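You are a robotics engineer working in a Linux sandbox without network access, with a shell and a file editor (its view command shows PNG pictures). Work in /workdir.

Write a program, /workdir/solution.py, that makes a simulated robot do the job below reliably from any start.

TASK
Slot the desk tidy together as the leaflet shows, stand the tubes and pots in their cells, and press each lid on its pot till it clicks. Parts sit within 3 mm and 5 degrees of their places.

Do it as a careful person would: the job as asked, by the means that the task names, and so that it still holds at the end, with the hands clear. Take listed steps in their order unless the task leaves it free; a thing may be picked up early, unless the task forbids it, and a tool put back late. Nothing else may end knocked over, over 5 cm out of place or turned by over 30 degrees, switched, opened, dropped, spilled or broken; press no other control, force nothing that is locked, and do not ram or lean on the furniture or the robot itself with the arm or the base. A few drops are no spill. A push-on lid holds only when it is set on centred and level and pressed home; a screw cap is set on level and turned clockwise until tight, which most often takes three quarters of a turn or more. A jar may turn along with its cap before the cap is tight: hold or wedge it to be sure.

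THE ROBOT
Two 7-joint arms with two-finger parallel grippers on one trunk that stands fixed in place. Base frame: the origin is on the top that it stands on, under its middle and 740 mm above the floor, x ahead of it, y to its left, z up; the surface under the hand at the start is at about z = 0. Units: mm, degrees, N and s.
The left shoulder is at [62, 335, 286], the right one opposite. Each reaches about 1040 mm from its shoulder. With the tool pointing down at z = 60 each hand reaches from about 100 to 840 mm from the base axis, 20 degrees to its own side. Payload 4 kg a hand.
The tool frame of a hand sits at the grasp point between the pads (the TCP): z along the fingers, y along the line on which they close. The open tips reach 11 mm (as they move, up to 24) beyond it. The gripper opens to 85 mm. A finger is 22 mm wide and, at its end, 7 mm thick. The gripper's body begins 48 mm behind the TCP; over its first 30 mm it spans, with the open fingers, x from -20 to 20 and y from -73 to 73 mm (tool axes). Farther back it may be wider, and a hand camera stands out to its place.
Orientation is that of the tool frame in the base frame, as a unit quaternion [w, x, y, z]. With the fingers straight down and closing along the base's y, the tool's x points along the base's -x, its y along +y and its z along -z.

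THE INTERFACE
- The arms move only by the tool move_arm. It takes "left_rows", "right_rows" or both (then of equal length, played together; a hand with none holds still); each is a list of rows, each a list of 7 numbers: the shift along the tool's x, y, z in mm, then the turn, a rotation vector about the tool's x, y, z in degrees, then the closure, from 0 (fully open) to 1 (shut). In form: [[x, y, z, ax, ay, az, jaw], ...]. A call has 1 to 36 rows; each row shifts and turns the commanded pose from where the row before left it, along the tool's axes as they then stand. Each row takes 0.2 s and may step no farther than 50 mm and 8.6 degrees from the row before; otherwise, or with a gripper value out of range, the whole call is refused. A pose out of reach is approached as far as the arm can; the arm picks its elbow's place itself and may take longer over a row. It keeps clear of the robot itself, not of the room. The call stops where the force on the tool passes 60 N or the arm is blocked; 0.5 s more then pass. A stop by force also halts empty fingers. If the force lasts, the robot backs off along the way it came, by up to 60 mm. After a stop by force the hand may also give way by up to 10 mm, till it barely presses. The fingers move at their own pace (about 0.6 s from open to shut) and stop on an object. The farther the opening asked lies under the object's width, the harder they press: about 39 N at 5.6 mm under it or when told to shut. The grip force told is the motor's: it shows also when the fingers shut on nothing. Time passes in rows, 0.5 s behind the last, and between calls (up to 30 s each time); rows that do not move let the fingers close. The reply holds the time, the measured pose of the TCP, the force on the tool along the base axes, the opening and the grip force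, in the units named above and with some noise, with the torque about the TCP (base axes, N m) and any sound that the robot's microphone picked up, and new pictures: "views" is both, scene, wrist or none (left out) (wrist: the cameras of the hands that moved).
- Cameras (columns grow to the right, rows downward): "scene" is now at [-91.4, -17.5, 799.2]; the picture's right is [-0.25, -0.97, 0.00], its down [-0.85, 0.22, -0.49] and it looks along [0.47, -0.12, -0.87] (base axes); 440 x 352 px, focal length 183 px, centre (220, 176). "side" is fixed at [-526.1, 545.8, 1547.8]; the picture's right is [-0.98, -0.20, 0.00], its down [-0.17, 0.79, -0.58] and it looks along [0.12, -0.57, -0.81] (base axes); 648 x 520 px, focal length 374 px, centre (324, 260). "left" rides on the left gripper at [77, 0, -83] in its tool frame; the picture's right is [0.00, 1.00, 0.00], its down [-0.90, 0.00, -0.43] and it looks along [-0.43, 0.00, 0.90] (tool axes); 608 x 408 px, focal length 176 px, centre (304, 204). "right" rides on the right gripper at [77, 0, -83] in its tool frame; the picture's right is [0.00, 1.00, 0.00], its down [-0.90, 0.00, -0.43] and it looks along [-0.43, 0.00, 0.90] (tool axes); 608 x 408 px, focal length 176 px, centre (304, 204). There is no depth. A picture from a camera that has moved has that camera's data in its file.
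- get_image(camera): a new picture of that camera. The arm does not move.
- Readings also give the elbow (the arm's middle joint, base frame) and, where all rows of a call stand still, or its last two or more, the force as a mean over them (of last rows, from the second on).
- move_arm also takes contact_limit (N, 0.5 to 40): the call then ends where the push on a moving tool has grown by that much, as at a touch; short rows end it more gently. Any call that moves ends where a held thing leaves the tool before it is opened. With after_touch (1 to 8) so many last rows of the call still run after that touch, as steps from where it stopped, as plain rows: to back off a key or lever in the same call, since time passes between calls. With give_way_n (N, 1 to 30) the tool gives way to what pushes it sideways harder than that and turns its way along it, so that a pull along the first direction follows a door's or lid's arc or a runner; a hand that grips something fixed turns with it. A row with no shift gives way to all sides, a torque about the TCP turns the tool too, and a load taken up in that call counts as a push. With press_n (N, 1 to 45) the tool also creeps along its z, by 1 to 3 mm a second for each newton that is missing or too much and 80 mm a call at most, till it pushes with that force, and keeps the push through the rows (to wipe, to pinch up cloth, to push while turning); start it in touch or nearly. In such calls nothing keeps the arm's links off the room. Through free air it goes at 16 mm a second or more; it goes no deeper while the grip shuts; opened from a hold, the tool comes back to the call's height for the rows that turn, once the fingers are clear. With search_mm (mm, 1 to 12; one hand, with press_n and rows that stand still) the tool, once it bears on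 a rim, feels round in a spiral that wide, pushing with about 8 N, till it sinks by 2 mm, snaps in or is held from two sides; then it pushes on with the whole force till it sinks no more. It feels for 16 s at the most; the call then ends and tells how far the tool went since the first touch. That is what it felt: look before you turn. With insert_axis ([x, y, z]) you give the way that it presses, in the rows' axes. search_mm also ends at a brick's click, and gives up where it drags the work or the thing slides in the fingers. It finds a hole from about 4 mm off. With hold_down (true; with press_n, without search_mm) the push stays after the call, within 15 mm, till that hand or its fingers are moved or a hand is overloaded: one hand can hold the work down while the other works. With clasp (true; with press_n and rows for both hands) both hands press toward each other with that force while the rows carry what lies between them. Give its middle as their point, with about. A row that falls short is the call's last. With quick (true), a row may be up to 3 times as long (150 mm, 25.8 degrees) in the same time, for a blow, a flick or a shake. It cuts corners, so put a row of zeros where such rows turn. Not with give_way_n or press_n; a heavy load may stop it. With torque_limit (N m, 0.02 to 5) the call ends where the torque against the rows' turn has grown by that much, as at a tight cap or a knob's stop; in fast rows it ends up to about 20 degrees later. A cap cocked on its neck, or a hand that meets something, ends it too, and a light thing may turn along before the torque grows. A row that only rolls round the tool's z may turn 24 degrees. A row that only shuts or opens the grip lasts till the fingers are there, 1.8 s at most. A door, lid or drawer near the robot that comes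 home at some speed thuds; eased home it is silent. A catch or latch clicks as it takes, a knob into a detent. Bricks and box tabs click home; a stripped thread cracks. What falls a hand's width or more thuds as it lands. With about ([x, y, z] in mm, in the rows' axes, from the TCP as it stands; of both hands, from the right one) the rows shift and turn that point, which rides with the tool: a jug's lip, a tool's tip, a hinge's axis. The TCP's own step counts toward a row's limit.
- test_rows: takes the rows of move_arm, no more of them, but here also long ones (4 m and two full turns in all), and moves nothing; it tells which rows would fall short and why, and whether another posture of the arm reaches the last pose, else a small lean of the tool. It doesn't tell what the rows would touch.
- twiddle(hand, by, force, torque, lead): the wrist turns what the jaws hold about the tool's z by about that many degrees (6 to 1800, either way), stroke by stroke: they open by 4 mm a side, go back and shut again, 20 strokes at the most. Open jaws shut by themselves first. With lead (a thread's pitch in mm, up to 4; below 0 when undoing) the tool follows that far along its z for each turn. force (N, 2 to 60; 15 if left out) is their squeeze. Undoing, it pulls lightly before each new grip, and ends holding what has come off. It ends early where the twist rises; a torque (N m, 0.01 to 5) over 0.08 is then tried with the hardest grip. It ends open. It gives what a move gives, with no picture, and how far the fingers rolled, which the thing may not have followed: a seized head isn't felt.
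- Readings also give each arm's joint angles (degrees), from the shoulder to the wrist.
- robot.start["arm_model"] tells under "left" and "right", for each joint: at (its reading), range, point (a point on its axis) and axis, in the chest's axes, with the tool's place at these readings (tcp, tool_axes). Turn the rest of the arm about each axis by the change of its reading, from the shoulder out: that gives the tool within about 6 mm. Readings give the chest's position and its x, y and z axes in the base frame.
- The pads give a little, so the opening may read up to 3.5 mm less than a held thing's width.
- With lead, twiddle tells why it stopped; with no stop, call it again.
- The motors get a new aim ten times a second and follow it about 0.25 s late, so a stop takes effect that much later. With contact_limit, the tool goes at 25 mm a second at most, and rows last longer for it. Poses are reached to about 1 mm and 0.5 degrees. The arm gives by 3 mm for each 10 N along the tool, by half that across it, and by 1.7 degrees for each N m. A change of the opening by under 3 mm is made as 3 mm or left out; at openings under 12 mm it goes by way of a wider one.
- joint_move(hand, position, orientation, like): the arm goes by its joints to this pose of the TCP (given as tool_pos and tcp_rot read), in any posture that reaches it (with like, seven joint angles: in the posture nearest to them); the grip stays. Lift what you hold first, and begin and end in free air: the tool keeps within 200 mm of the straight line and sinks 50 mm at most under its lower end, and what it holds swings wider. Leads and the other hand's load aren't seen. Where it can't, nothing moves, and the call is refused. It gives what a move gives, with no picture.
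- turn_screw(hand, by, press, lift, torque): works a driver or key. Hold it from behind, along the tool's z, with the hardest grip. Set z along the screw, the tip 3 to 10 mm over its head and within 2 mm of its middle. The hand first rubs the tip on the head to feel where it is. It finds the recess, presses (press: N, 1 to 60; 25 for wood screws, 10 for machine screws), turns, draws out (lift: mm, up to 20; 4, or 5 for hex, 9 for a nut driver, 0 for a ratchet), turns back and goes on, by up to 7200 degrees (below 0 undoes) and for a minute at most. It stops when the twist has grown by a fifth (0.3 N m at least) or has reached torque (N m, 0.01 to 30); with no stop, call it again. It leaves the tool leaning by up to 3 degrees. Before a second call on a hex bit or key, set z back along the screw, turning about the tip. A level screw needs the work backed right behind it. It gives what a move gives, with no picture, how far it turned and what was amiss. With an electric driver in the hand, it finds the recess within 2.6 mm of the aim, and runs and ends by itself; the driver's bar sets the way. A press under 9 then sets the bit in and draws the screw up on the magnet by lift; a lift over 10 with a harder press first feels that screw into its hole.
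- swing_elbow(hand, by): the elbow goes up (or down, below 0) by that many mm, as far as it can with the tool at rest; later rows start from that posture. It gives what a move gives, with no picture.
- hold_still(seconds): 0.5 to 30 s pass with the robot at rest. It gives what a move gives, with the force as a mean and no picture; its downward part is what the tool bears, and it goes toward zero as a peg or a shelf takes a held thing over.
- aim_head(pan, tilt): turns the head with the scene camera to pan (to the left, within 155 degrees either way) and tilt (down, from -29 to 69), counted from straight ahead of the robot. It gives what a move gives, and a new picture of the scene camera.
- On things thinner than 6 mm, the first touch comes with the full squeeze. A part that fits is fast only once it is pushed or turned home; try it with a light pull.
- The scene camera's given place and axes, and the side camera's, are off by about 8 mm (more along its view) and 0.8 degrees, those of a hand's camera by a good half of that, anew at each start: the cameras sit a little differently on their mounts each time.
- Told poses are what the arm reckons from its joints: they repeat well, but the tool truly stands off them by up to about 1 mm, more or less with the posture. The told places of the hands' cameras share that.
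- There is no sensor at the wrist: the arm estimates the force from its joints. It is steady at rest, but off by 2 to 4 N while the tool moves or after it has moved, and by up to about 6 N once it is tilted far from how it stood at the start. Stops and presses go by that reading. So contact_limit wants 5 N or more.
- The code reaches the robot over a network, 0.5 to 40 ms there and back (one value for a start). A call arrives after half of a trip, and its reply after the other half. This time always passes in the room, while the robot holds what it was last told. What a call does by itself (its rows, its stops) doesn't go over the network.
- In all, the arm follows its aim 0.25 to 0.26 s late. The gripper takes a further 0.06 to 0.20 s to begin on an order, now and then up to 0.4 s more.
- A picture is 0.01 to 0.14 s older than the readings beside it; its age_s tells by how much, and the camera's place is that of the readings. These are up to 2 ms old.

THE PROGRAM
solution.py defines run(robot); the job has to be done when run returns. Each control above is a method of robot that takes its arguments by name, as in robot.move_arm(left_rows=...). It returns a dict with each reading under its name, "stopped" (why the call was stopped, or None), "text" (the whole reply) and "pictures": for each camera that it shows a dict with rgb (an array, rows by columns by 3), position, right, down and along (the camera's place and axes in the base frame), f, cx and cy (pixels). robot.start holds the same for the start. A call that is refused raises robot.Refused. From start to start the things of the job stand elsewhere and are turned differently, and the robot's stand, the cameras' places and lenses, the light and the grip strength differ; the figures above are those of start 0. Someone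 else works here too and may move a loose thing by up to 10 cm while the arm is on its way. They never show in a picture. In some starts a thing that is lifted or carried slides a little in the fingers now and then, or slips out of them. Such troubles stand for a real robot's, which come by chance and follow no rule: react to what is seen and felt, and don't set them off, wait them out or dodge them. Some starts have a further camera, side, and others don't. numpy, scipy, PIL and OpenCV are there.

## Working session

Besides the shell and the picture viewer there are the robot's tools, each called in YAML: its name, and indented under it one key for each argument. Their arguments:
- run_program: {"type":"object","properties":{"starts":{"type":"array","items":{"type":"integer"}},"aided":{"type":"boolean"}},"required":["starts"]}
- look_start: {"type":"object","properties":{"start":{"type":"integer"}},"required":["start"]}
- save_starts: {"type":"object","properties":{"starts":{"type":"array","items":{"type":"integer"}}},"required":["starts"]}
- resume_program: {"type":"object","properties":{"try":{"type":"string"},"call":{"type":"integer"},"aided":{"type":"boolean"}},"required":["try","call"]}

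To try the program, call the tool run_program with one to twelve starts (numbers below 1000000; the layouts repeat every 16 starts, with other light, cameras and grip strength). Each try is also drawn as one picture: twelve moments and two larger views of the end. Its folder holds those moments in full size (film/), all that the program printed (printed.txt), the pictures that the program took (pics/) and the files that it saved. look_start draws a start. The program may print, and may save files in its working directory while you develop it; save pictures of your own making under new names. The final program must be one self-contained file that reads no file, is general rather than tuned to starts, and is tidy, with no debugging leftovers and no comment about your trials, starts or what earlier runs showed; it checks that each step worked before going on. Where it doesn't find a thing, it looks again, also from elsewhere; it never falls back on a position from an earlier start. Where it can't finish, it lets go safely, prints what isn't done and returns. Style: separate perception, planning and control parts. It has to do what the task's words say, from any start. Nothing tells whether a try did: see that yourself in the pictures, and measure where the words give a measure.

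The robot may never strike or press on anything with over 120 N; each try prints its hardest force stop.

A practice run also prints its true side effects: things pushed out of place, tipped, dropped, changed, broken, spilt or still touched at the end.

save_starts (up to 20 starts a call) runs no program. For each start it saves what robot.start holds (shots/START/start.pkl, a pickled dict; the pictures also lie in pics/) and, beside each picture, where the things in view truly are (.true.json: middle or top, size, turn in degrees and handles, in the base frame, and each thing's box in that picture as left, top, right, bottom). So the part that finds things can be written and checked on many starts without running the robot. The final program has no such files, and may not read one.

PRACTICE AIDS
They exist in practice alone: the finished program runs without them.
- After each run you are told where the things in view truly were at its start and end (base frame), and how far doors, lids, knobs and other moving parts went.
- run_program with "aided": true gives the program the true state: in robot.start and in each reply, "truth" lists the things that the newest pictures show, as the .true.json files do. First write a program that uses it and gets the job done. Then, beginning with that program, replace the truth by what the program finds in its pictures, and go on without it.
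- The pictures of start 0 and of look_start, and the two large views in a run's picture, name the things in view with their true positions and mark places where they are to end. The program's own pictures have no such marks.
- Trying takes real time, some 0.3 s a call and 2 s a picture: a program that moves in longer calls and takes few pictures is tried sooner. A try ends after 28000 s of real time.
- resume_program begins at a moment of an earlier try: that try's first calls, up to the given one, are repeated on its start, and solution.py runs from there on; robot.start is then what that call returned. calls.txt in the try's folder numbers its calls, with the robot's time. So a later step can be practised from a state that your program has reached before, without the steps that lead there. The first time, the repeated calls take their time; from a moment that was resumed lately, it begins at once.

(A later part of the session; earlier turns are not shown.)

```bash
cd /workdir/dev; cat > a.py <<'E'
from ed import *
cut('10','COLOURS = {','\n\n@dataclass(eq=False)\nclass Part','''COLOURS = {"purple": (280.0, 48.0, 0.12), "teal": (180.0, 22.0, 0.41), "blue": (216.0, 17.0, 0.33),
           "yellow": (52.0, 15.0, 0.33), "orange": (25.0, 11.0, 0.33), "red": (3.0, 12.0, 0.33)}
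''')
sub('10','''    """A tube, which is open at both ends, or a pot; its colour is a hue and how far the light may shift that."""''',
'''    """A tube, which is open at both ends, or a pot.

    Its colour is a hue, how far the light may shift that, and the least saturation."""''')
sub('26','''    least = 0.12 if part.colour[1] > 30.0 else 0.33
    return np.exp(-(wrap(hue - part.colour[0]) / part.colour[1]) ** 2) * np''','''    own, spread, least = part.colour
    return np.exp(-(wrap(hue - own) / spread) ** 2) * np''')
sub('26','''def find_round(views, part, area, scene):
    """The likeliest place in the area for a cup or a lid that stands on the table."""
    taken = [pose for other, pose in scene.poses(but=[part]).items() if not isinstance(other, Panel)]
    places = [place for _, place in area.search(views, top_edges(part), count=8)
''','''def find_round(views, part, area, scene, z=0.0):
    """The likeliest place in the area for a cup or a lid that stands at the height z."""
    taken = [pose for other, pose in scene.poses(but=[part]).items() if not isinstance(other, Panel)]
    edges = top_edges(part)
    places = [place.at_height(z) for _, place in area.search(views, replace(edges, points=edges.points + z * UP), count=8)
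''')
cut('27','def likely_places','def edges_any_way','''def likely_place(views, part, scene):
    """The place on the table where the views show a fallen cup's or a lid's colour best."""
    search, grid = Search(views, part, scene), Area(*TABLE, 8.0)
    middles = np.c_[grid.x.ravel(), grid.y.ravel(), np.full(grid.x.size, min(part.height / 2, CUP_RADIUS))]
    ways_up = [about_z(yaw) @ turn([0.0, 90.0 * isinstance(part, Cup), 0.0]) for yaw in (0.0, 45.0, 90.0, 135.0)]
    scores = np.max([search.scores(middles, np.tile(axes, (len(middles), 1, 1))) for axes in ways_up], 0)
    return middles[scores.argmax()] * [1, 1, 0]


''')
sub('27',"1.5 * witness.halo","witness.halo")
sub('50','''        sightings = [] if isinstance(part, Panel) else [find_round(views, part, Area(*TABLE), self.scene)]
        if not sightings or sightings[0].sureness < 2 * SURE:
''','''        sightings = [find_round(views, part, area, self.scene, z) for z, area in ((0.0, Area(*TABLE)), (BASE_TOP, around(place, 150.0)))
                     if not isinstance(part, Panel)]
        if all(sighting.sureness < 2 * SURE for sighting in sightings):
''')
E
python3 a.py; cat > b.py <<'E'
from dd import *
import time
for run in [(21,s) for s in range(64,68)][int(sys.argv[1])::2]:
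    for c in cases([run])[:11]:
        if len(c.views)<2: continue
        t=c.truth; s=Scout.spot(types.SimpleNamespace(scene=c.scene),c.part,c.views,c.place)
        L=[likely_place(c.views,c.part,c.scene)]
        print(run,c.n,c.part.name,len(c.views),'dist',round(np.linalg.norm((t['centre']-c.place)[:2])),f'sure {s.sureness:.2f}','err',np.linalg.norm(s.pose.apply(c.part.middle)-t['centre']).round(1),round(s.pose.tilt),t['tilt'],'likely',[round(np.linalg.norm((p-t['centre'])[:2])) for p in L],flush=True)
E
(python3 b.py 0 > /tmp/o0 2>&1 & python3 b.py 1 > /tmp/o1 2>&1; wait); cat /tmp/o0 /tmp/o1; grep -h 'found teal' ../runs/0{16,17,18,20,21}*/log.txt | awk '{print $6}' | sort | tr '\n' ' '
```

```text
(21, 64) 75 purple tube 4 dist 79 sure 0.81 err 1.0 90 90 likely [3]
(21, 64) 79 purple tube 4 dist 0 sure 0.81 err 0.9 90 90 likely [3]
(21, 64) 84 purple tube 5 dist 42 sure 0.48 err 2.8 90 90 likely [6]
(21, 64) 89 purple tube 5 dist 3 sure 0.84 err 1.1 0 180 likely [265]
(21, 64) 96 teal tube 5 dist 81 sure 0.62 err 1.7 91 90 likely [6]
(21, 64) 101 teal tube 5 dist 1 sure 0.67 err 2.0 90 90 likely [6]
(21, 66) 84 purple tube 5 dist 3 sure 0.87 err 0.8 0 0 likely [486]
(21, 66) 97 teal tube 5 dist 137 sure 0.43 err 1.3 90 90 likely [4]
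(21, 66) 102 teal tube 5 dist 1 sure 0.66 err 1.2 90 90 likely [4]
(21, 66) 107 teal tube 5 dist 2 sure 0.52 err 1.4 0 180 likely [523]
(21, 66) 114 blue tube 5 dist 2 sure 0.93 err 0.6 0 0 likely [259]
(21, 66) 125 teal tube 5 dist 2 sure 0.71 err 1.6 0 180 likely [755]
(21, 66) 130 teal tube 5 dist 90 sure 0.67 err 1.6 0 180 likely [200]
(21, 66) 135 teal tube 5 dist 172 sure 0.16 err 23.5 0 180 likely [34]
(21, 66) 140 teal tube 5 dist 191 sure 0.22 err 16.4 0 180 likely [187]
(21, 66) 145 teal tube 5 dist 4 sure 0.52 err 1.4 0 180 likely [523]
(21, 66) 150 teal tube 5 dist 292 sure 0.03 err 148.5 0 180 likely [755]
(21, 65) 82 purple tube 5 dist 4 sure 0.58 err 0.7 0 0 likely [683]
(21, 65) 96 teal tube 5 dist 172 sure 0.53 err 1.5 90 90 likely [4]
(21, 65) 103 blue tube 5 dist 195 sure 0.34 err 2.9 89 90 likely [5]
(21, 65) 108 blue tube 5 dist 1 sure 0.56 err 2.5 90 90 likely [5]
(21, 65) 113 blue tube 5 dist 1 sure 0.53 err 1.0 0 0 likely [647]
(21, 65) 124 teal tube 5 dist 172 sure 0.62 err 1.4 90 90 likely [4]
(21, 65) 128 teal tube 4 dist 252 sure 0.00 err 123.2 0 90 likely [11]
(21, 65) 133 teal tube 5 dist 272 sure 0.00 err 354.6 0 90 likely [319]
(21, 65) 138 teal tube 5 dist 463 sure 0.01 err 403.5 0 90 likely [13]
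(21, 65) 143 teal tube 5 dist 474 sure 0.01 err 634.2 0 90 likely [4]
(21, 65) 148 teal tube 5 dist 447 sure 0.01 err 607.3 0 90 likely [15]
(21, 67) 76 purple tube 5 dist 114 sure 0.08 err 2.0 90 90 likely [1]
(21, 67) 83 teal tube 5 dist 66 sure 0.71 err 1.4 90 90 likely [6]
(21, 67) 88 teal tube 5 dist 2 sure 0.69 err 1.7 90 90 likely [6]
(21, 67) 93 teal tube 5 dist 3 sure 0.70 err 1.5 0 180 likely [753]
(21, 67) 98 teal tube 5 dist 167 sure 0.29 err 16.1 0 180 likely [34]
(21, 67) 105 blue tube 5 dist 135 sure 0.23 err 2.0 64 115 likely [40]
(21, 67) 110 blue tube 5 dist 1 sure 0.48 err 1.7 65 115 likely [4]
(21, 67) 115 blue tube 5 dist 1 sure 0.93 err 0.6 0 180 likely [528]
(21, 67) 127 purple tube 5 dist 114 sure 0.16 err 1.8 90 90 likely [1]
(21, 67) 132 purple tube 5 dist 239 sure 0.02 err 612.7 0 90 likely [1]
(21, 67) 137 purple tube 5 dist 299 sure 0.03 err 670.8 0 90 likely [17]
0.34 0.55 0.64 0.65 0.69 0.72 0.75 0.76 0.76 0.76 0.78 0.80 0.83 0.84 0.85 0.88 grep: ../runs/016*/log.txt: No such file or directory
```

```bash
cd /workdir/dev; cat > b.py <<'E'
from dv import *
for d in sorted(glob.glob('/workdir/runs/0[12]*'))[16+int(sys.argv[1])::2]:
    if not os.path.exists(d+'/views.pkl'): continue
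    V=[]
    with open(d+'/views.pkl','rb') as fh:
        for i in range(17):
            try: q=pickle.load(fh)
            except EOFError: break
            v=View(dict(rgb=q['rgb'],f=q['f'],cx=304,cy=204),Pose(*q['tool']),q['opening'],Pose(*q['mount'])); v.side=q['side']; v.truth=q['truth']; v.tag=q['tag']; V.append(v)
    if len(V)<17: continue
    own=[V[0],V[1],V[8],V[9]]
    M={}
    with open(d+'/views.pkl','rb') as fh:
        while len(M)<2:
            try: q=pickle.load(fh)
            except EOFError: break
            if 'survey' not in q['tag'] and 'set_camera' not in q['tag']: M[q['side']]=Pose(*q['mount'])
    for v in own: v.remount(M.get(v.side,v.mount))
    out=[]
    for least in (.33,.37,.41):
        TUBES[1].colour=(180.,22.,least)
        out.append(find_round(own,TUBES[1],Area(*TABLE),Scene()).sureness)
    print(os.path.basename(d),np.array(out),flush=True)
E
(python3 b.py 0 > /tmp/o0 2>&1 & python3 b.py 1 > /tmp/o1 2>&1; wait); cat /tmp/o0 /tmp/o1 | sort -t'[' -k2 | head -12; grep -h ' found ' ../runs/0{14,17,18,20,21}*/log.txt | sed -E 's/.* found (.*) ([01]\.[0-9][0-9]) .*/\2 \1/' | sort | head -12
```

```text
012_start16 [0.26 0.25 0.24]
021_start65 [0.34 0.32 0.29]
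012_start21 [0.34 0.32 0.3 ]
013_start33 [0.36 0.34 0.29]
012_start28 [0.45 0.42 0.39]
015_start46 [0.47 0.46 0.44]
017_start56 [0.5  0.5  0.49]
015_start51 [0.51 0.49 0.44]
015_start49 [0.54 0.51 0.46]
019_start63 [0.56 0.53 0.48]
019_start62 [0.56 0.55 0.52]
020_start62 [0.57 0.56 0.53]
0.20 yellow pot
0.30 purple tube
0.32 yellow pot
0.34 teal tube
0.34 yellow pot
0.39 orange pot lid
0.40 orange pot lid
0.41 yellow pot lid
0.42 orange pot lid
0.43 red pot lid
0.43 yellow pot lid
0.43 yellow pot lid
```

```bash
cd /workdir/dev; cat > a.py <<'E'
from ed import *
sub('10','(180.0, 22.0, 0.41)','(180.0, 22.0, 0.39)')
cut('50','        for part in TUBES + POTS + LIDS:\n            sighting = find_round','    def set_camera_true','''        sightings = {part: find_round(views, part, Area(*TABLE), self.scene) for part in TUBES + POTS + LIDS}
        self.scene.loose.update({part: sighting.pose for part, sighting in sightings.items() if sighting.sureness > SURE})
        for part, sighting in sightings.items():
            note('found', part, sighting)
            if part not in self.scene.loose:
                with contextlib.suppress(Baffled):
                    self.search_for(part, sighting.pose.pos if sighting.pose else MEETING_PLACE)
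        self.stands = dict(self.scene.loose)

''')
cut('50','    def search_near','    def search_for','''    def search_near(self, part, place):
        """The likeliest sighting of a part round a place; a sign of it off to the side is followed up."""
        for _ in range(2):
            views = self.look_round(place)
            if len(views) < 2:
                break
            sighting = self.spot(part, views, place)
            note('searched', self, part, sighting, place)
            if sighting.sureness > SURE / 2:
                sign = sighting.pose.apply(part.middle) * [1, 1, 0]
            else:
                sign = place if isinstance(part, Panel) else likely_place(views, part, self.scene)
            if np.linalg.norm(sign - place) < 70.0:
                return sighting
            place = sign
        return Sighting(0.0, None)

''')
sub('50','''        self.note_found(part, best.pose)
''','''        ways_up = [best.pose, part.turned_over(best.pose)] if part in TUBES else [best.pose]
        self.note_found(part, min(ways_up, key=lambda pose: np.linalg.norm(pose.pos - last) + 10.0 * max(0.0, pose.tilt - 95.0)))
''')
sub('50','''        self.go(goal.shifted(30.0 * UP), self.carrying_height())
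        arm.move(goal.shifted(-6.0 * UP), 3.0, contact_limit=6.0)
''','''        self.go(goal.at_height(self.carrying_height()), self.carrying_height())
        if not arm.move(goal.shifted(15.0 * UP), 10.0, contact_limit=10.0):
            arm.move(goal.shifted(-6.0 * UP), 3.0, contact_limit=6.0)
''')
cut('50','        places = [pose.pos * [1, 1, 0] for other, pose in self.stands','        note(\'standing up\'','''        places = [pose.pos for other, pose in self.stands.items() if other is part or other in scene.fitted]
        pinch = plan_standing_up(part, [*places, scene.loose[part].apply(part.middle)], scene, self.arms)
''')
cut('35','    here, *there =','    grips = [','''    here = np.r_[near(points, centres[0]), floor(scene, centres[0], 150.0, 10.0)]
    stands = [(place * [1, 1, 0], np.r_[near(points, place), floor(scene, place, 150.0, 10.0)]) for place in places]
    stands = [(place, things) for place, things in stands
              if np.all((things[:, 2] < 1.0) | (np.linalg.norm((things - place)[:, :2], axis=1) > CUP_RADIUS + 8.0))][-4:]
''')
sub('35',"itertools.product(zip(places, there), range","itertools.product(stands, range")
sub('35','''set it down at one of the places, turned as far up as can be."""''','''set it down at a free one of the places, turned as far up as can be."""''')
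sub('35',"pose.tilt < 52.0","pose.tilt < 62.0")
sub('35',"things = things[things[:, 2] > lowest + 6.0]","things = things[things[:, 2] > max(lowest + 6.0, min(BASE_TOP + 1.0, pose.apply(panel.middle)[2]))]")
E
python3 a.py; cat > b.py <<'E'
from dd import *
from sy import *
import time
for run,n in(((20,61),122),((20,62),70),((20,62),80)):
    c=[c for c in cases([run]) if c.n==n][0]
    _,arms=setup(run[1]%16)
    s=find_any_way(c.views,c.part,c.scene,c.place,150.); c.scene.loose[c.part]=s.pose
    t=time.time(); p=plan_taking(c.part,c.scene,arms,arms[0]); h=plan_handover(c.part,c.scene,arms); d=plan_drag(c.part,c.scene,arms)
    print(run,s.pose.pos,s.pose.tilt,'take',p and (p.cost,p.grasp.pos),'hand',h and h.cost,'drag',d and (d.cost,d.tool.pos,d.shift),time.time()-t)
E
python3 b.py
```

```text
Traceback (most recent call last):
  File "/workdir/dev/b.py", line 5, in <module>
    c=[c for c in cases([run]) if c.n==n][0]
      ~~~~~~~~~~~~~~~~~~~~~~~~~~~~~~~~~~~^^^
IndexError: list index out of range
```

```bash
cd /workdir/dev; sed -i 's/((20,61),122)/((20,61),127)/' b.py; python3 b.py
```

```text
(20, 61) [488.44  -0.83  33.32] 118.86989151371763 take None hand None drag None 0.3903663158416748
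(20, 62) [307.1   -3.12  16.49] 55.14354395133173 take (np.float64(62.782446487114754), array([ 0.  , 44.  , 57.28])) hand None drag (np.float64(98.29853017771781), array([309.5 , -24.82,  58.44]), array([50. , 86.6,  0. ])) 0.8828299045562744
(20, 62) [314.23 -28.79  17.15] 55.65565722865198 take (np.float64(53.54832331205506), array([ 0.  , 44.  , 57.28])) hand None drag None 0.8221867084503174
```

```bash
cd /workdir/dev; sed -i 's/if steepness(pose) < 25.0 or/if steepness(pose) < 35.0 or/' src/35_plan.py; cat > b.py <<'E'
from dd import *
from sy import *
import time
run,n=(20,61),127
c=[c for c in cases([run]) if c.n==n][0]
_,arms=setup(run[1]%16)
s=find_any_way(c.views,c.part,c.scene,c.place,150.); c.scene.loose[c.part]=s.pose
d=plan_drag(c.part,c.scene,arms); print(d and (d.cost,d.tool.pos,d.shift))
pts=near(obstacles(c.part,c.scene,arms),s.pose.pos); flat=c.part.laid_flat(s.pose,17.)
print(flat.pos, s.pose.apply(c.part.corners()))
for dx in(0,-10,-20,-40):
  print(dx,[round(min(pose_cost(a,t,w+11,pts) for t,w in edge_grips(c.part,flat.shifted([dx,dy,0])) for a in arms)) for dy in(0,-30,-60,-100,-150,30,60,100,150)])
save('/workdir/pics/m.png',[pic(v,1) for v in c.views[:4]],2)
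E
python3 b.py
```

```text
(np.float64(168.45436782062413), array([516.55,  -0.22,  44.41]), array([ 0., 70.,  0.]))
[484.59  -0.86  17.  ] [[485.64  95.15  32.06]
 [539.92  96.34   2.13]
 [489.31 -96.82  31.08]
 [543.59 -95.62   1.15]
 [487.57  95.16  35.56]
 [541.85  96.36   5.63]
 [491.24 -96.8   34.59]
 [545.52 -95.61   4.65]]
0 [184, 187, 93, 80, 37, 184, 18, 16, 16]
-10 [79, 76, 76, 76, 5, 78, 15, 5, 5]
-20 [6, 7, 7, 8, 7, 6, 6, 2, 2]
-40 [78, 75, 75, 74, 10, 78, 16, 1, 1]
```

View /workdir/pics/m.png

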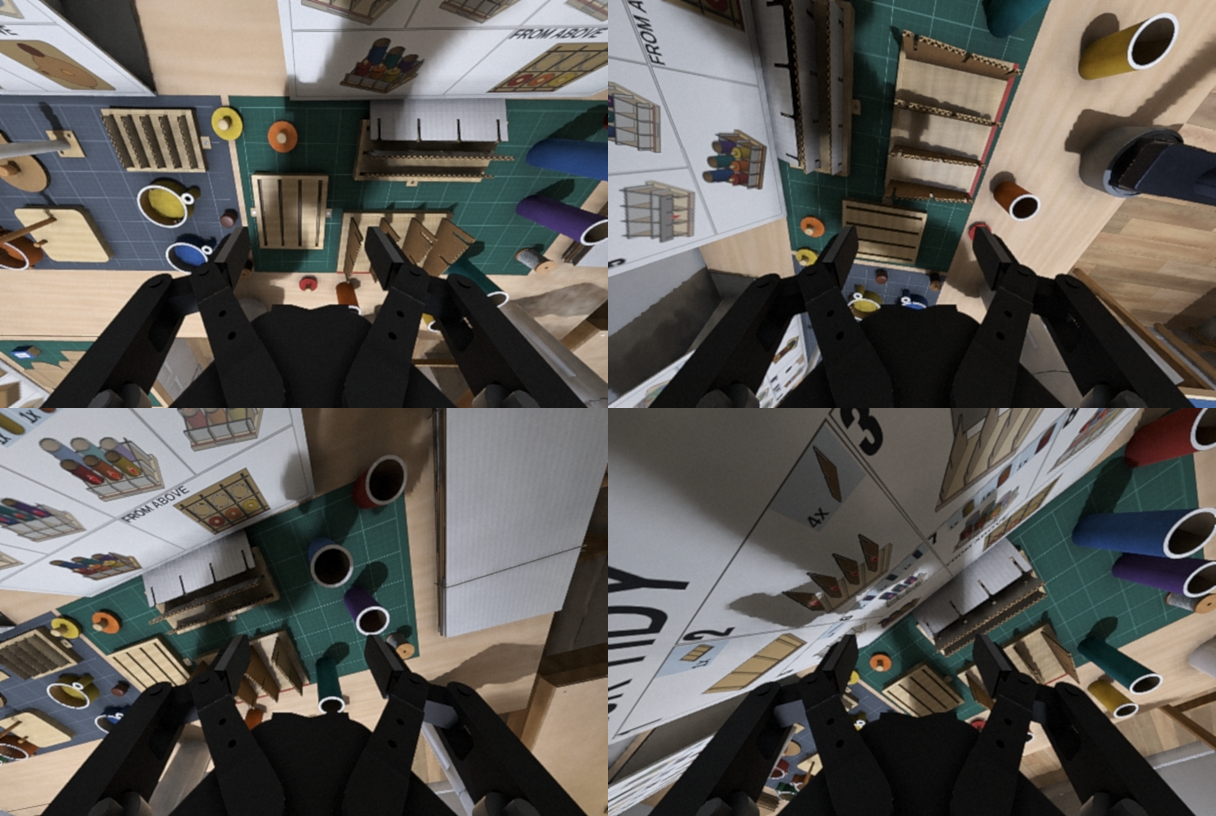

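```bash
cd /workdir/dev; cat > b.py <<'E'
from dv import *
ims=[]
for run,ys in(((20,61),0),((20,62),-100),((20,63),-50),((21,64),-100),((21,67),0)):
    V=[]
    with open(rundir(run)+'/views.pkl','rb') as fh:
        for i in range(10):
            q=pickle.load(fh); V.append(View(dict(rgb=q['rgb'],f=q['f'],cx=304,cy=204),Pose(*q['tool']),q['opening'],Pose(*q['mount'])))
    s=unit(np.array([1,0,1.3]))
    fr=Pose([545,ys,0],np.array([[0,-1,0],s,np.cross([0,-1,0],s)]).T)
    ims+= [flat(V[0],fr,(0,300),(-40,200),res=1.3,grid=50),flat(V[9],fr,(-650,0),(-40,200),res=1.3,grid=50)]
    ims[-2:]=[np.hstack([ims[-1],ims[-2]])]
save('/workdir/pics/m.png',ims[:4],1)
E
python3 b.py
```

```text
(no output)
```

View /workdir/pics/m.png

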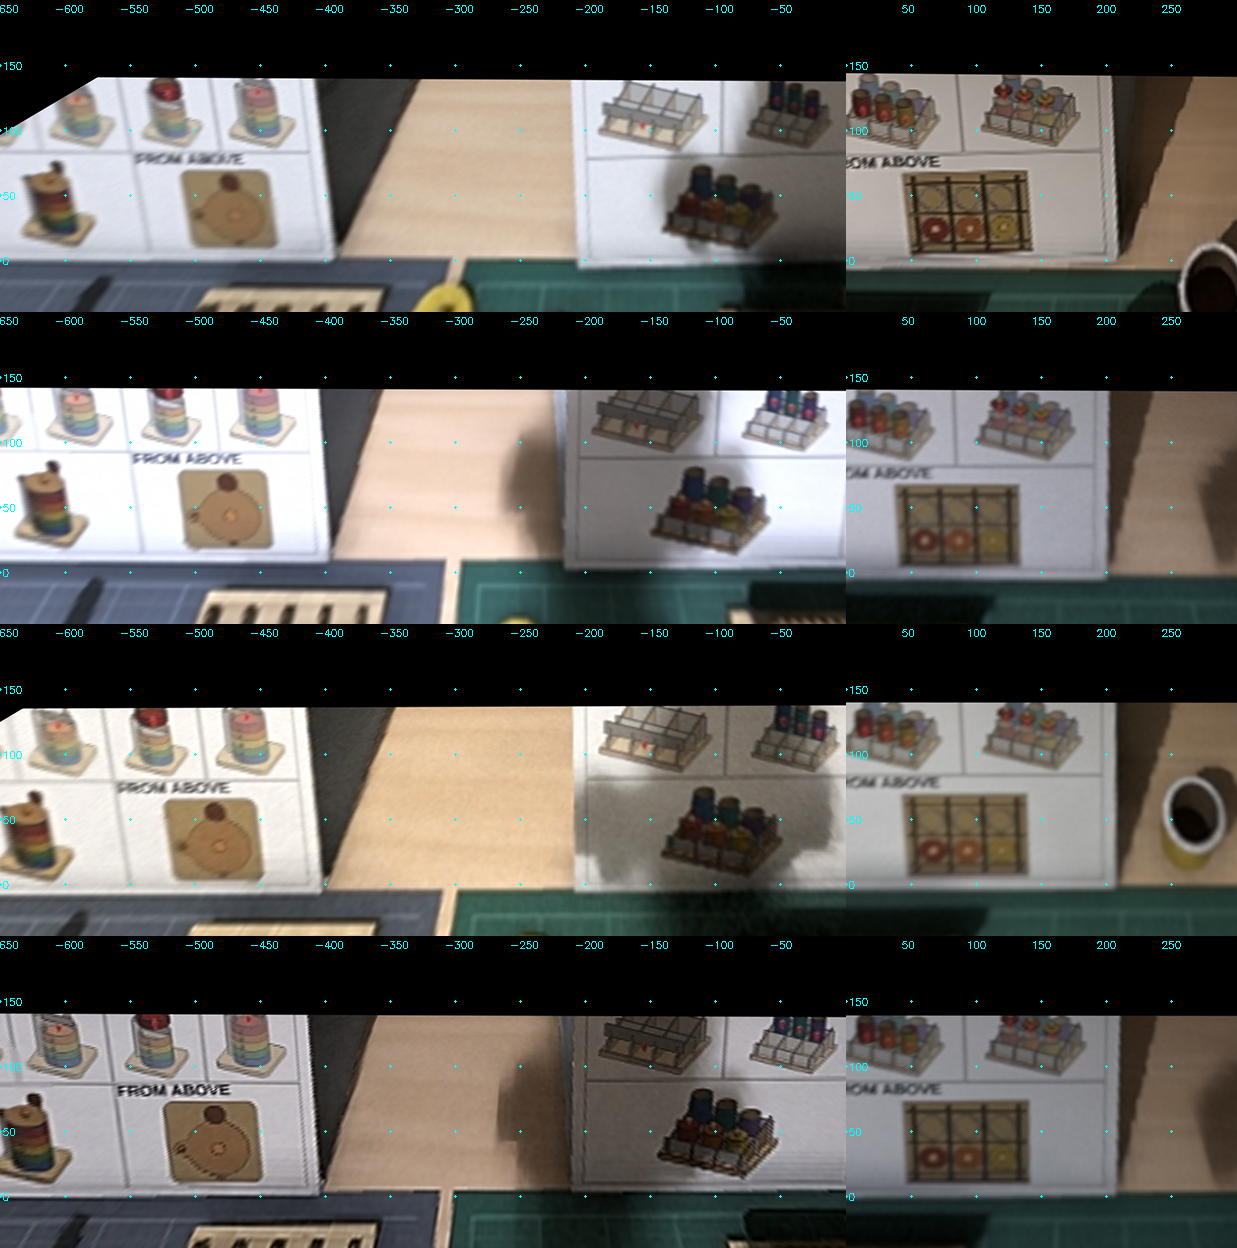

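```bash
cd /workdir/dev; cat > a.py <<'E'
from ed import *
sub('10',"LEAFLET_FOOT, LEAFLET_SLOPE, LEAFLET_ENDS = 75.0, 1.3, (-230, 600)\nWALL = 255.0\n","LEAFLET_FOOT, LEAFLET_SLOPE, LEAFLET_SPANS = 75.0, 1.3, ((-220, 220), (385, 820))\nWALL = 255.0\n")
cut('10','    def leaflets(self)','    def trays','''    def leaflets(self):
        """The corners of the wedges that the leaflets take up, leaning back behind the slotted panels."""
        section = ((-12.0, 0.0), (200.0, 0.0), (190.0, 200.0 * LEAFLET_SLOPE))
        return [self.racks[RACKS[1]].apply([[LEAFLET_FOOT + back, y, z] for y in span for back, z in section])
                for span in LEAFLET_SPANS]

''')
sub('27',"[Solid(scene.leaflets())]","map(Solid, scene.leaflets())")
cut('35',"def backdrop","def clearance",'''def backdrop(scene):
    """Points on the wall, and on the leaflets that lean against it behind the slotted panels."""
    wall = [[WALL, y, z] for y in range(-700, 700, 20) for z in range(0, 500, 25)]
    leaflets = [[LEAFLET_FOOT + back, y, LEAFLET_SLOPE * back]
                for back in range(0, 200, 10) for span in LEAFLET_SPANS for y in np.linspace(*span, 30)]
    return scene.racks[RACKS[1]].apply(wall + leaflets)


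''')
sub('35','''    poses = scene.poses()
    others = [pose.apply(other.outline()[::1 + 2 * (share < 1.0)] * [1.0, 1.0, share]) for other, pose in poses.items()
              for share in (1.0, 0.75, 0.5, 0.25, 0.0)[:1 if isinstance(other, Lid) else 5] if other is not part]
    return np.concatenate([robot_outline(arms), backdrop(scene, poses.get(part, scene.base).pos), *others, *scene.bumps])''',
'''    others = [pose.apply(other.outline()[::1 + 2 * (share < 1.0)] * [1.0, 1.0, share])
              for other, pose in scene.poses(but=[part]).items()
              for share in ((1.0,) if isinstance(other, Lid) else (1.0, 0.75, 0.5, 0.25, 0.0))]
    return np.concatenate([robot_outline(arms), backdrop(scene), *others, *scene.bumps])''')
sub('/workdir/dev/drops.py',"PARTS[7:],spin","PARTS[10:],spin")
E
python3 a.py; cat sy.py; cat > b.py <<'E'
from sy import *
for lay in range(int(sys.argv[1]),16,2):
    sc,arms=setup(lay); out=[]
    for p in PARTS:
        if p not in sc.loose: continue
        q=plan_taking(p,sc,arms,arms[0]); out.append(round(q.cost) if q else None)
        del sc.loose[p]; sc.fitted[p]=p.home
    print(lay,out,flush=True)
E
(python3 b.py 0 > /tmp/o0 2>&1 & python3 b.py 1 > /tmp/o1 2>&1; wait); cat /tmp/o0 /tmp/o1; cd ..; dev/build.sh dev/rec.py dev/drops.py
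```

```text
from dv import *
def setup(s):
    st=pickle.load(open(f'/workdir/shots/{s}/start.pkl','rb')); rb=types.SimpleNamespace(start=st); arms=[Arm(rb,'right'),Arm(rb,'left')]
    T=truth(s); b=T['grooved base']; sc=Scene(level(*b['centre'][:2],0,b['yaw']))
    ys=T['medium slotted panel']['centre'][1]; sc.racks={RACKS[0]:level(355,ys+212,0,-90),RACKS[1]:level(470,ys,0)}
    for p in PARTS:
        n=p.name.replace(' tube',' pen tube').replace(' pot',' little pot' if p in POTS else ' pot')
        if isinstance(p,Panel): sc.loose[p]=sc.seat(p)
        elif n in T: sc.loose[p]=level(*T[n]['centre'][:2],0)
    return sc,arms
0 [19, 19, 17, 9, 7, 10, 11, 30, 8, 6, 37, 27, 22, 11, 11]
2 [22, 13, 13, 6, 9, 10, 9, 11, 7, 4, 19, 21, 27, 7, 11]
4 [21, 14, 12, 6, 30, 11, 8, 11, 8, 7, 18, 26, 23, 8, 6]
6 [17, 12, 12, 6, 10, 11, 8, 11, 8, 4, 21, 22, 23, 6, 11]
8 [16, 12, 12, 7, 10, 11, 8, 11, 8, 4, 16, 24, 24, 6, 11]
10 [15, 10, 10, 5, 9, 9, 39, 11, 8, 6, 17, 24, 26, 6, 6]
12 [10, 11, 11, 10, 9, 9, 10, 11, 8, 4, 21, 26, 39, 12, 14]
14 [10, 10, 11, 27, 9, 9, 9, 11, 8, 7, 25, 26, 23, 6, 6]
1 [9, 10, 10, 7, 9, 9, 10, 11, 16, 5, 21, 22, 22, 11, 11]
3 [15, 11, 11, 6, 12, 11, 9, 13, 9, 4, 21, 21, 23, 7, 6]
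5 [9, 11, 13, 10, 9, 9, 8, 16, 8, 4, 15, 26, 26, 6, 11]
7 [15, 10, 10, 5, 9, 11, 36, 16, 8, 4, 20, 24, 22, 7, 6]
9 [10, 10, 10, 9, 9, 9, 27, 12, 16, 4, 20, 26, 22, 14, 6]
11 [9, 10, 10, 7, 9, 9, 9, 11, 8, 4, 26, 26, 21, 7, 6]
13 [15, 10, 10, 12, 9, 11, 8, 11, 10, 4, 16, 22, 26, 6, 11]
15 [9, 10, 11, 6, 9, 9, 9, 11, 8, 4, 21, 24, 22, 6, 6]
2561 solution.py
```

run_program:
  starts: [68,69,70,71]
  aided: true

```text
start 68: the program ran to its end; ended at 2218 s after 1238 calls; force stops 0; side effects: none; picture: runs/022_start68/film.png
truly, at the start (base frame, mm): grooved base middle [170.0, -32.0, 8.0], turned 75.0 degrees; sloping panel middle [355.0, 263.0, 43.0], turned -90.0 degrees; sloping panel middle [355.0, 229.0, 43.0], turned -90.0 degrees; sloping panel middle [355.0, 195.0, 43.0], turned -90.0 degrees; sloping panel middle [355.0, 161.0, 43.0], turned -90.0 degrees; low slotted panel middle [436.0, 0.0, 23.0], turned -90.0 degrees; medium slotted panel middle [470.0, 0.0, 30.0], turned -90.0 degrees; tall slotted panel middle [504.0, 0.0, 37.0], turned -90.0 degrees; blue pen tube middle [572.0, -292.0, 56.0], turned 44.0 degrees; teal pen tube middle [426.0, -278.0, 50.0], turned -140.0 degrees; purple pen tube middle [469.0, -201.0, 44.0], turned 31.0 degrees; red little pot middle [362.0, -192.0, 31.0], turned -88.0 degrees; orange little pot middle [166.0, -218.0, 31.0], turned -76.0 degrees; yellow little pot middle [336.0, -301.0, 31.0], turned 115.0 degrees; red pot lid middle [159.0, 185.0, 13.0], turned -42.0 degrees; orange pot lid middle [328.0, 83.0, 13.0], turned -105.0 degrees
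truly, at the end (base frame, mm): grooved base middle [169.0, -31.0, 8.0], turned 74.0 degrees; sloping panel middle [147.0, -113.0, 44.0], turned 74.0 degrees; sloping panel middle [162.0, -59.0, 44.0], turned 74.0 degrees; sloping panel middle [178.0, -5.0, 44.0], turned 74.0 degrees; sloping panel middle [193.0, 49.0, 44.0], turned 74.0 degrees; low slotted panel middle [224.0, -48.0, 32.0], turned 74.0 degrees; medium slotted panel middle [170.0, -32.0, 39.0], turned 74.0 degrees; tall slotted panel middle [116.0, -17.0, 46.0], turned 74.0 degrees; blue pen tube middle [129.0, -74.0, 71.0], turned 109.0 degrees; teal pen tube middle [144.0, -20.0, 65.0], turned -95.0 degrees; purple pen tube middle [159.0, 30.0, 59.0], turned -64.0 degrees; red little pot middle [185.0, -99.0, 46.0], turned 153.0 degrees; orange little pot middle [198.0, -39.0, 46.0], turned -40.0 degrees; yellow little pot middle [212.0, 14.0, 46.0], turned 175.0 degrees; red pot lid middle [146.0, 193.0, 13.0], turned 152.0 degrees; orange pot lid middle [198.0, -39.0, 84.0], turned -97.0 degrees
Not finished: the red pot lid would not go in.  Not fitted: red pot lid
time 2218.2 views 279

start 69: the program ran to its end; ended at 2269 s after 1270 calls; force stops 0; side effects: none; picture: runs/022_start69/film.png
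truly, at the start (base frame, mm): grooved base middle [294.0, -76.0, 8.0], turned -80.0 degrees; sloping panel middle [355.0, 213.0, 43.0], turned -90.0 degrees; sloping panel middle [355.0, 179.0, 43.0], turned -90.0 degrees; sloping panel middle [355.0, 145.0, 43.0], turned -90.0 degrees; sloping panel middle [355.0, 111.0, 43.0], turned -90.0 degrees; low slotted panel middle [436.0, -50.0, 23.0], turned -90.0 degrees; medium slotted panel middle [470.0, -50.0, 30.0], turned -90.0 degrees; tall slotted panel middle [504.0, -50.0, 37.0], turned -90.0 degrees; blue pen tube middle [541.0, -334.0, 56.0], turned -15.0 degrees; teal pen tube middle [359.0, -345.0, 50.0], turned -7.0 degrees; purple pen tube middle [72.0, -109.0, 44.0], turned -91.0 degrees; red little pot middle [458.0, -256.0, 31.0], turned 55.0 degrees; orange little pot middle [143.0, -115.0, 31.0], turned -1.0 degrees; yellow little pot middle [201.0, -262.0, 31.0], turned 2.0 degrees; red pot lid middle [172.0, 111.0, 13.0], turned 89.0 degrees; orange pot lid middle [573.0, 229.0, 13.0], turned -156.0 degrees
truly, at the end (base frame, mm): grooved base middle [301.0, -76.0, 8.0], turned -80.0 degrees; sloping panel middle [285.0, 7.0, 44.0], turned -80.0 degrees; sloping panel middle [295.0, -48.0, 44.0], turned -80.0 degrees; sloping panel middle [305.0, -103.0, 44.0], turned -80.0 degrees; sloping panel middle [316.0, -158.0, 44.0], turned -80.0 degrees; low slotted panel middle [245.0, -85.0, 32.0], turned -80.0 degrees; medium slotted panel middle [301.0, -75.0, 39.0], turned -80.0 degrees; tall slotted panel middle [355.0, -66.0, 46.0], turned -80.0 degrees; blue pen tube middle [319.0, -17.0, 71.0], turned 34.0 degrees; teal pen tube middle [330.0, -74.0, 65.0], turned 22.0 degrees; purple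 pen tube middle [338.0, -127.0, 59.0], turned -49.0 degrees; red little pot middle [263.0, -24.0, 46.0], turned 54.0 degrees; orange little pot middle [273.0, -81.0, 46.0], turned 90.0 degrees; yellow little pot middle [283.0, -136.0, 46.0], turned -25.0 degrees; red pot lid middle [219.0, 46.0, 13.0], turned -174.0 degrees; orange pot lid middle [273.0, -81.0, 84.0], turned 151.0 degrees
Not finished: the red pot lid would not go in.  Not fitted: red pot lid
time 2268.8 views 290

start 70: the program ran to its end; ended at 2030 s after 1087 calls; force stops 0; side effects: none; picture: runs/022_start70/film.png
truly, at the start (base frame, mm): grooved base middle [231.0, -17.0, 8.0], turned 109.0 degrees; sloping panel middle [355.0, 263.0, 43.0], turned -90.0 degrees; sloping panel middle [355.0, 229.0, 43.0], turned -90.0 degrees; sloping panel middle [355.0, 195.0, 43.0], turned -90.0 degrees; sloping panel middle [355.0, 161.0, 43.0], turned -90.0 degrees; low slotted panel middle [436.0, 0.0, 23.0], turned -90.0 degrees; medium slotted panel middle [470.0, 0.0, 30.0], turned -90.0 degrees; tall slotted panel middle [504.0, 0.0, 37.0], turned -90.0 degrees; blue pen tube middle [472.0, -148.0, 56.0], turned 179.0 degrees; teal pen tube middle [443.0, -288.0, 50.0], turned 177.0 degrees; purple pen tube middle [351.0, -197.0, 44.0], turned 154.0 degrees; red little pot middle [242.0, -184.0, 31.0], turned -29.0 degrees; orange little pot middle [455.0, -227.0, 31.0], turned 91.0 degrees; yellow little pot middle [353.0, -272.0, 31.0], turned -130.0 degrees; red pot lid middle [32.0, 148.0, 13.0], turned 63.0 degrees; orange pot lid middle [482.0, 302.0, 13.0], turned -156.0 degrees
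truly, at the end (base frame, mm): grooved base middle [228.0, -17.0, 8.0], turned 109.0 degrees; sloping panel middle [256.0, -97.0, 44.0], turned 109.0 degrees; sloping panel middle [237.0, -44.0, 44.0], turned 109.0 degrees; sloping panel middle [219.0, 9.0, 44.0], turned 109.0 degrees; sloping panel middle [201.0, 61.0, 44.0], turned 109.0 degrees; low slotted panel middle [281.0, 0.0, 32.0], turned 109.0 degrees; medium slotted panel middle [228.0, -18.0, 39.0], turned 109.0 degrees; tall slotted panel middle [175.0, -36.0, 46.0], turned 109.0 degrees; blue pen tube middle [220.0, -79.0, 71.0], turned -153.0 degrees; teal pen tube middle [203.0, -26.0, 65.0], turned -124.0 degrees; purple pen tube middle [184.0, 28.0, 59.0], turned -128.0 degrees; red little pot middle [273.0, -61.0, 46.0], turned -83.0 degrees; orange little pot middle [255.0, -8.0, 46.0], turned 138.0 degrees; yellow little pot middle [233.0, 40.0, 46.0], turned 98.0 degrees; red pot lid middle [273.0, -61.0, 84.0], turned 79.0 degrees; orange pot lid middle [255.0, -6.0, 88.0], turned 149.0 degrees
Not finished: the orange pot lid was not found.  Not fitted: orange pot lid, yellow pot lid
time 2029.7 views 265

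start 71: the program ran to its end; ended at 1248 s after 717 calls; force stops 0; side effects: none; picture: runs/022_start71/film.png
truly, at the start (base frame, mm): grooved base middle [329.0, 15.0, 8.0], turned -93.0 degrees; sloping panel middle [355.0, 263.0, 43.0], turned -90.0 degrees; sloping panel middle [355.0, 229.0, 43.0], turned -90.0 degrees; sloping panel middle [355.0, 195.0, 43.0], turned -90.0 degrees; sloping panel middle [355.0, 161.0, 43.0], turned -90.0 degrees; low slotted panel middle [436.0, 0.0, 23.0], turned -90.0 degrees; medium slotted panel middle [470.0, 0.0, 30.0], turned -90.0 degrees; tall slotted panel middle [504.0, 0.0, 37.0], turned -90.0 degrees; blue pen tube middle [536.0, -221.0, 56.0], turned -73.0 degrees; teal pen tube middle [487.0, -310.0, 50.0], turned 115.0 degrees; purple pen tube middle [89.0, -126.0, 44.0], turned -121.0 degrees; red little pot middle [281.0, -210.0, 31.0], turned 108.0 degrees; orange little pot middle [114.0, -45.0, 31.0], turned -32.0 degrees; yellow little pot middle [431.0, -146.0, 31.0], turned 52.0 degrees; red pot lid middle [181.0, 31.0, 13.0], turned 123.0 degrees; orange pot lid middle [149.0, 143.0, 13.0], turned 175.0 degrees
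truly, at the end (base frame, mm): grooved base middle [326.0, 15.0, 8.0], turned -94.0 degrees; sloping panel middle [331.0, 99.0, 44.0], turned -94.0 degrees; sloping panel middle [327.0, 43.0, 44.0], turned -94.0 degrees; sloping panel middle [324.0, -13.0, 44.0], turned -94.0 degrees; sloping panel middle [320.0, -69.0, 44.0], turned -94.0 degrees; low slotted panel middle [270.0, 19.0, 32.0], turned -94.0 degrees; medium slotted panel middle [326.0, 15.0, 39.0], turned -94.0 degrees; tall slotted panel middle [381.0, 11.0, 46.0], turned -94.0 degrees; blue pen tube middle [356.0, 68.0, 71.0], turned -37.0 degrees; teal pen tube middle [353.0, 12.0, 65.0], turned 161.0 degrees; purple pen tube middle [350.0, -43.0, 59.0], turned -5.0 degrees; red little pot middle [302.0, 71.0, 46.0], turned -157.0 degrees; orange little pot middle [297.0, 16.0, 46.0], turned -115.0 degrees; yellow little pot middle [284.0, -42.0, 64.0], turned 91.0 degrees; red pot lid middle [181.0, 31.0, 13.0], turned 123.0 degrees; orange pot lid middle [149.0, 143.0, 13.0], turned 175.0 degrees
Not finished: the yellow pot was not found.  Not fitted: yellow pot, red pot lid, orange pot lid, yellow pot lid
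time 1247.8 views 199
```

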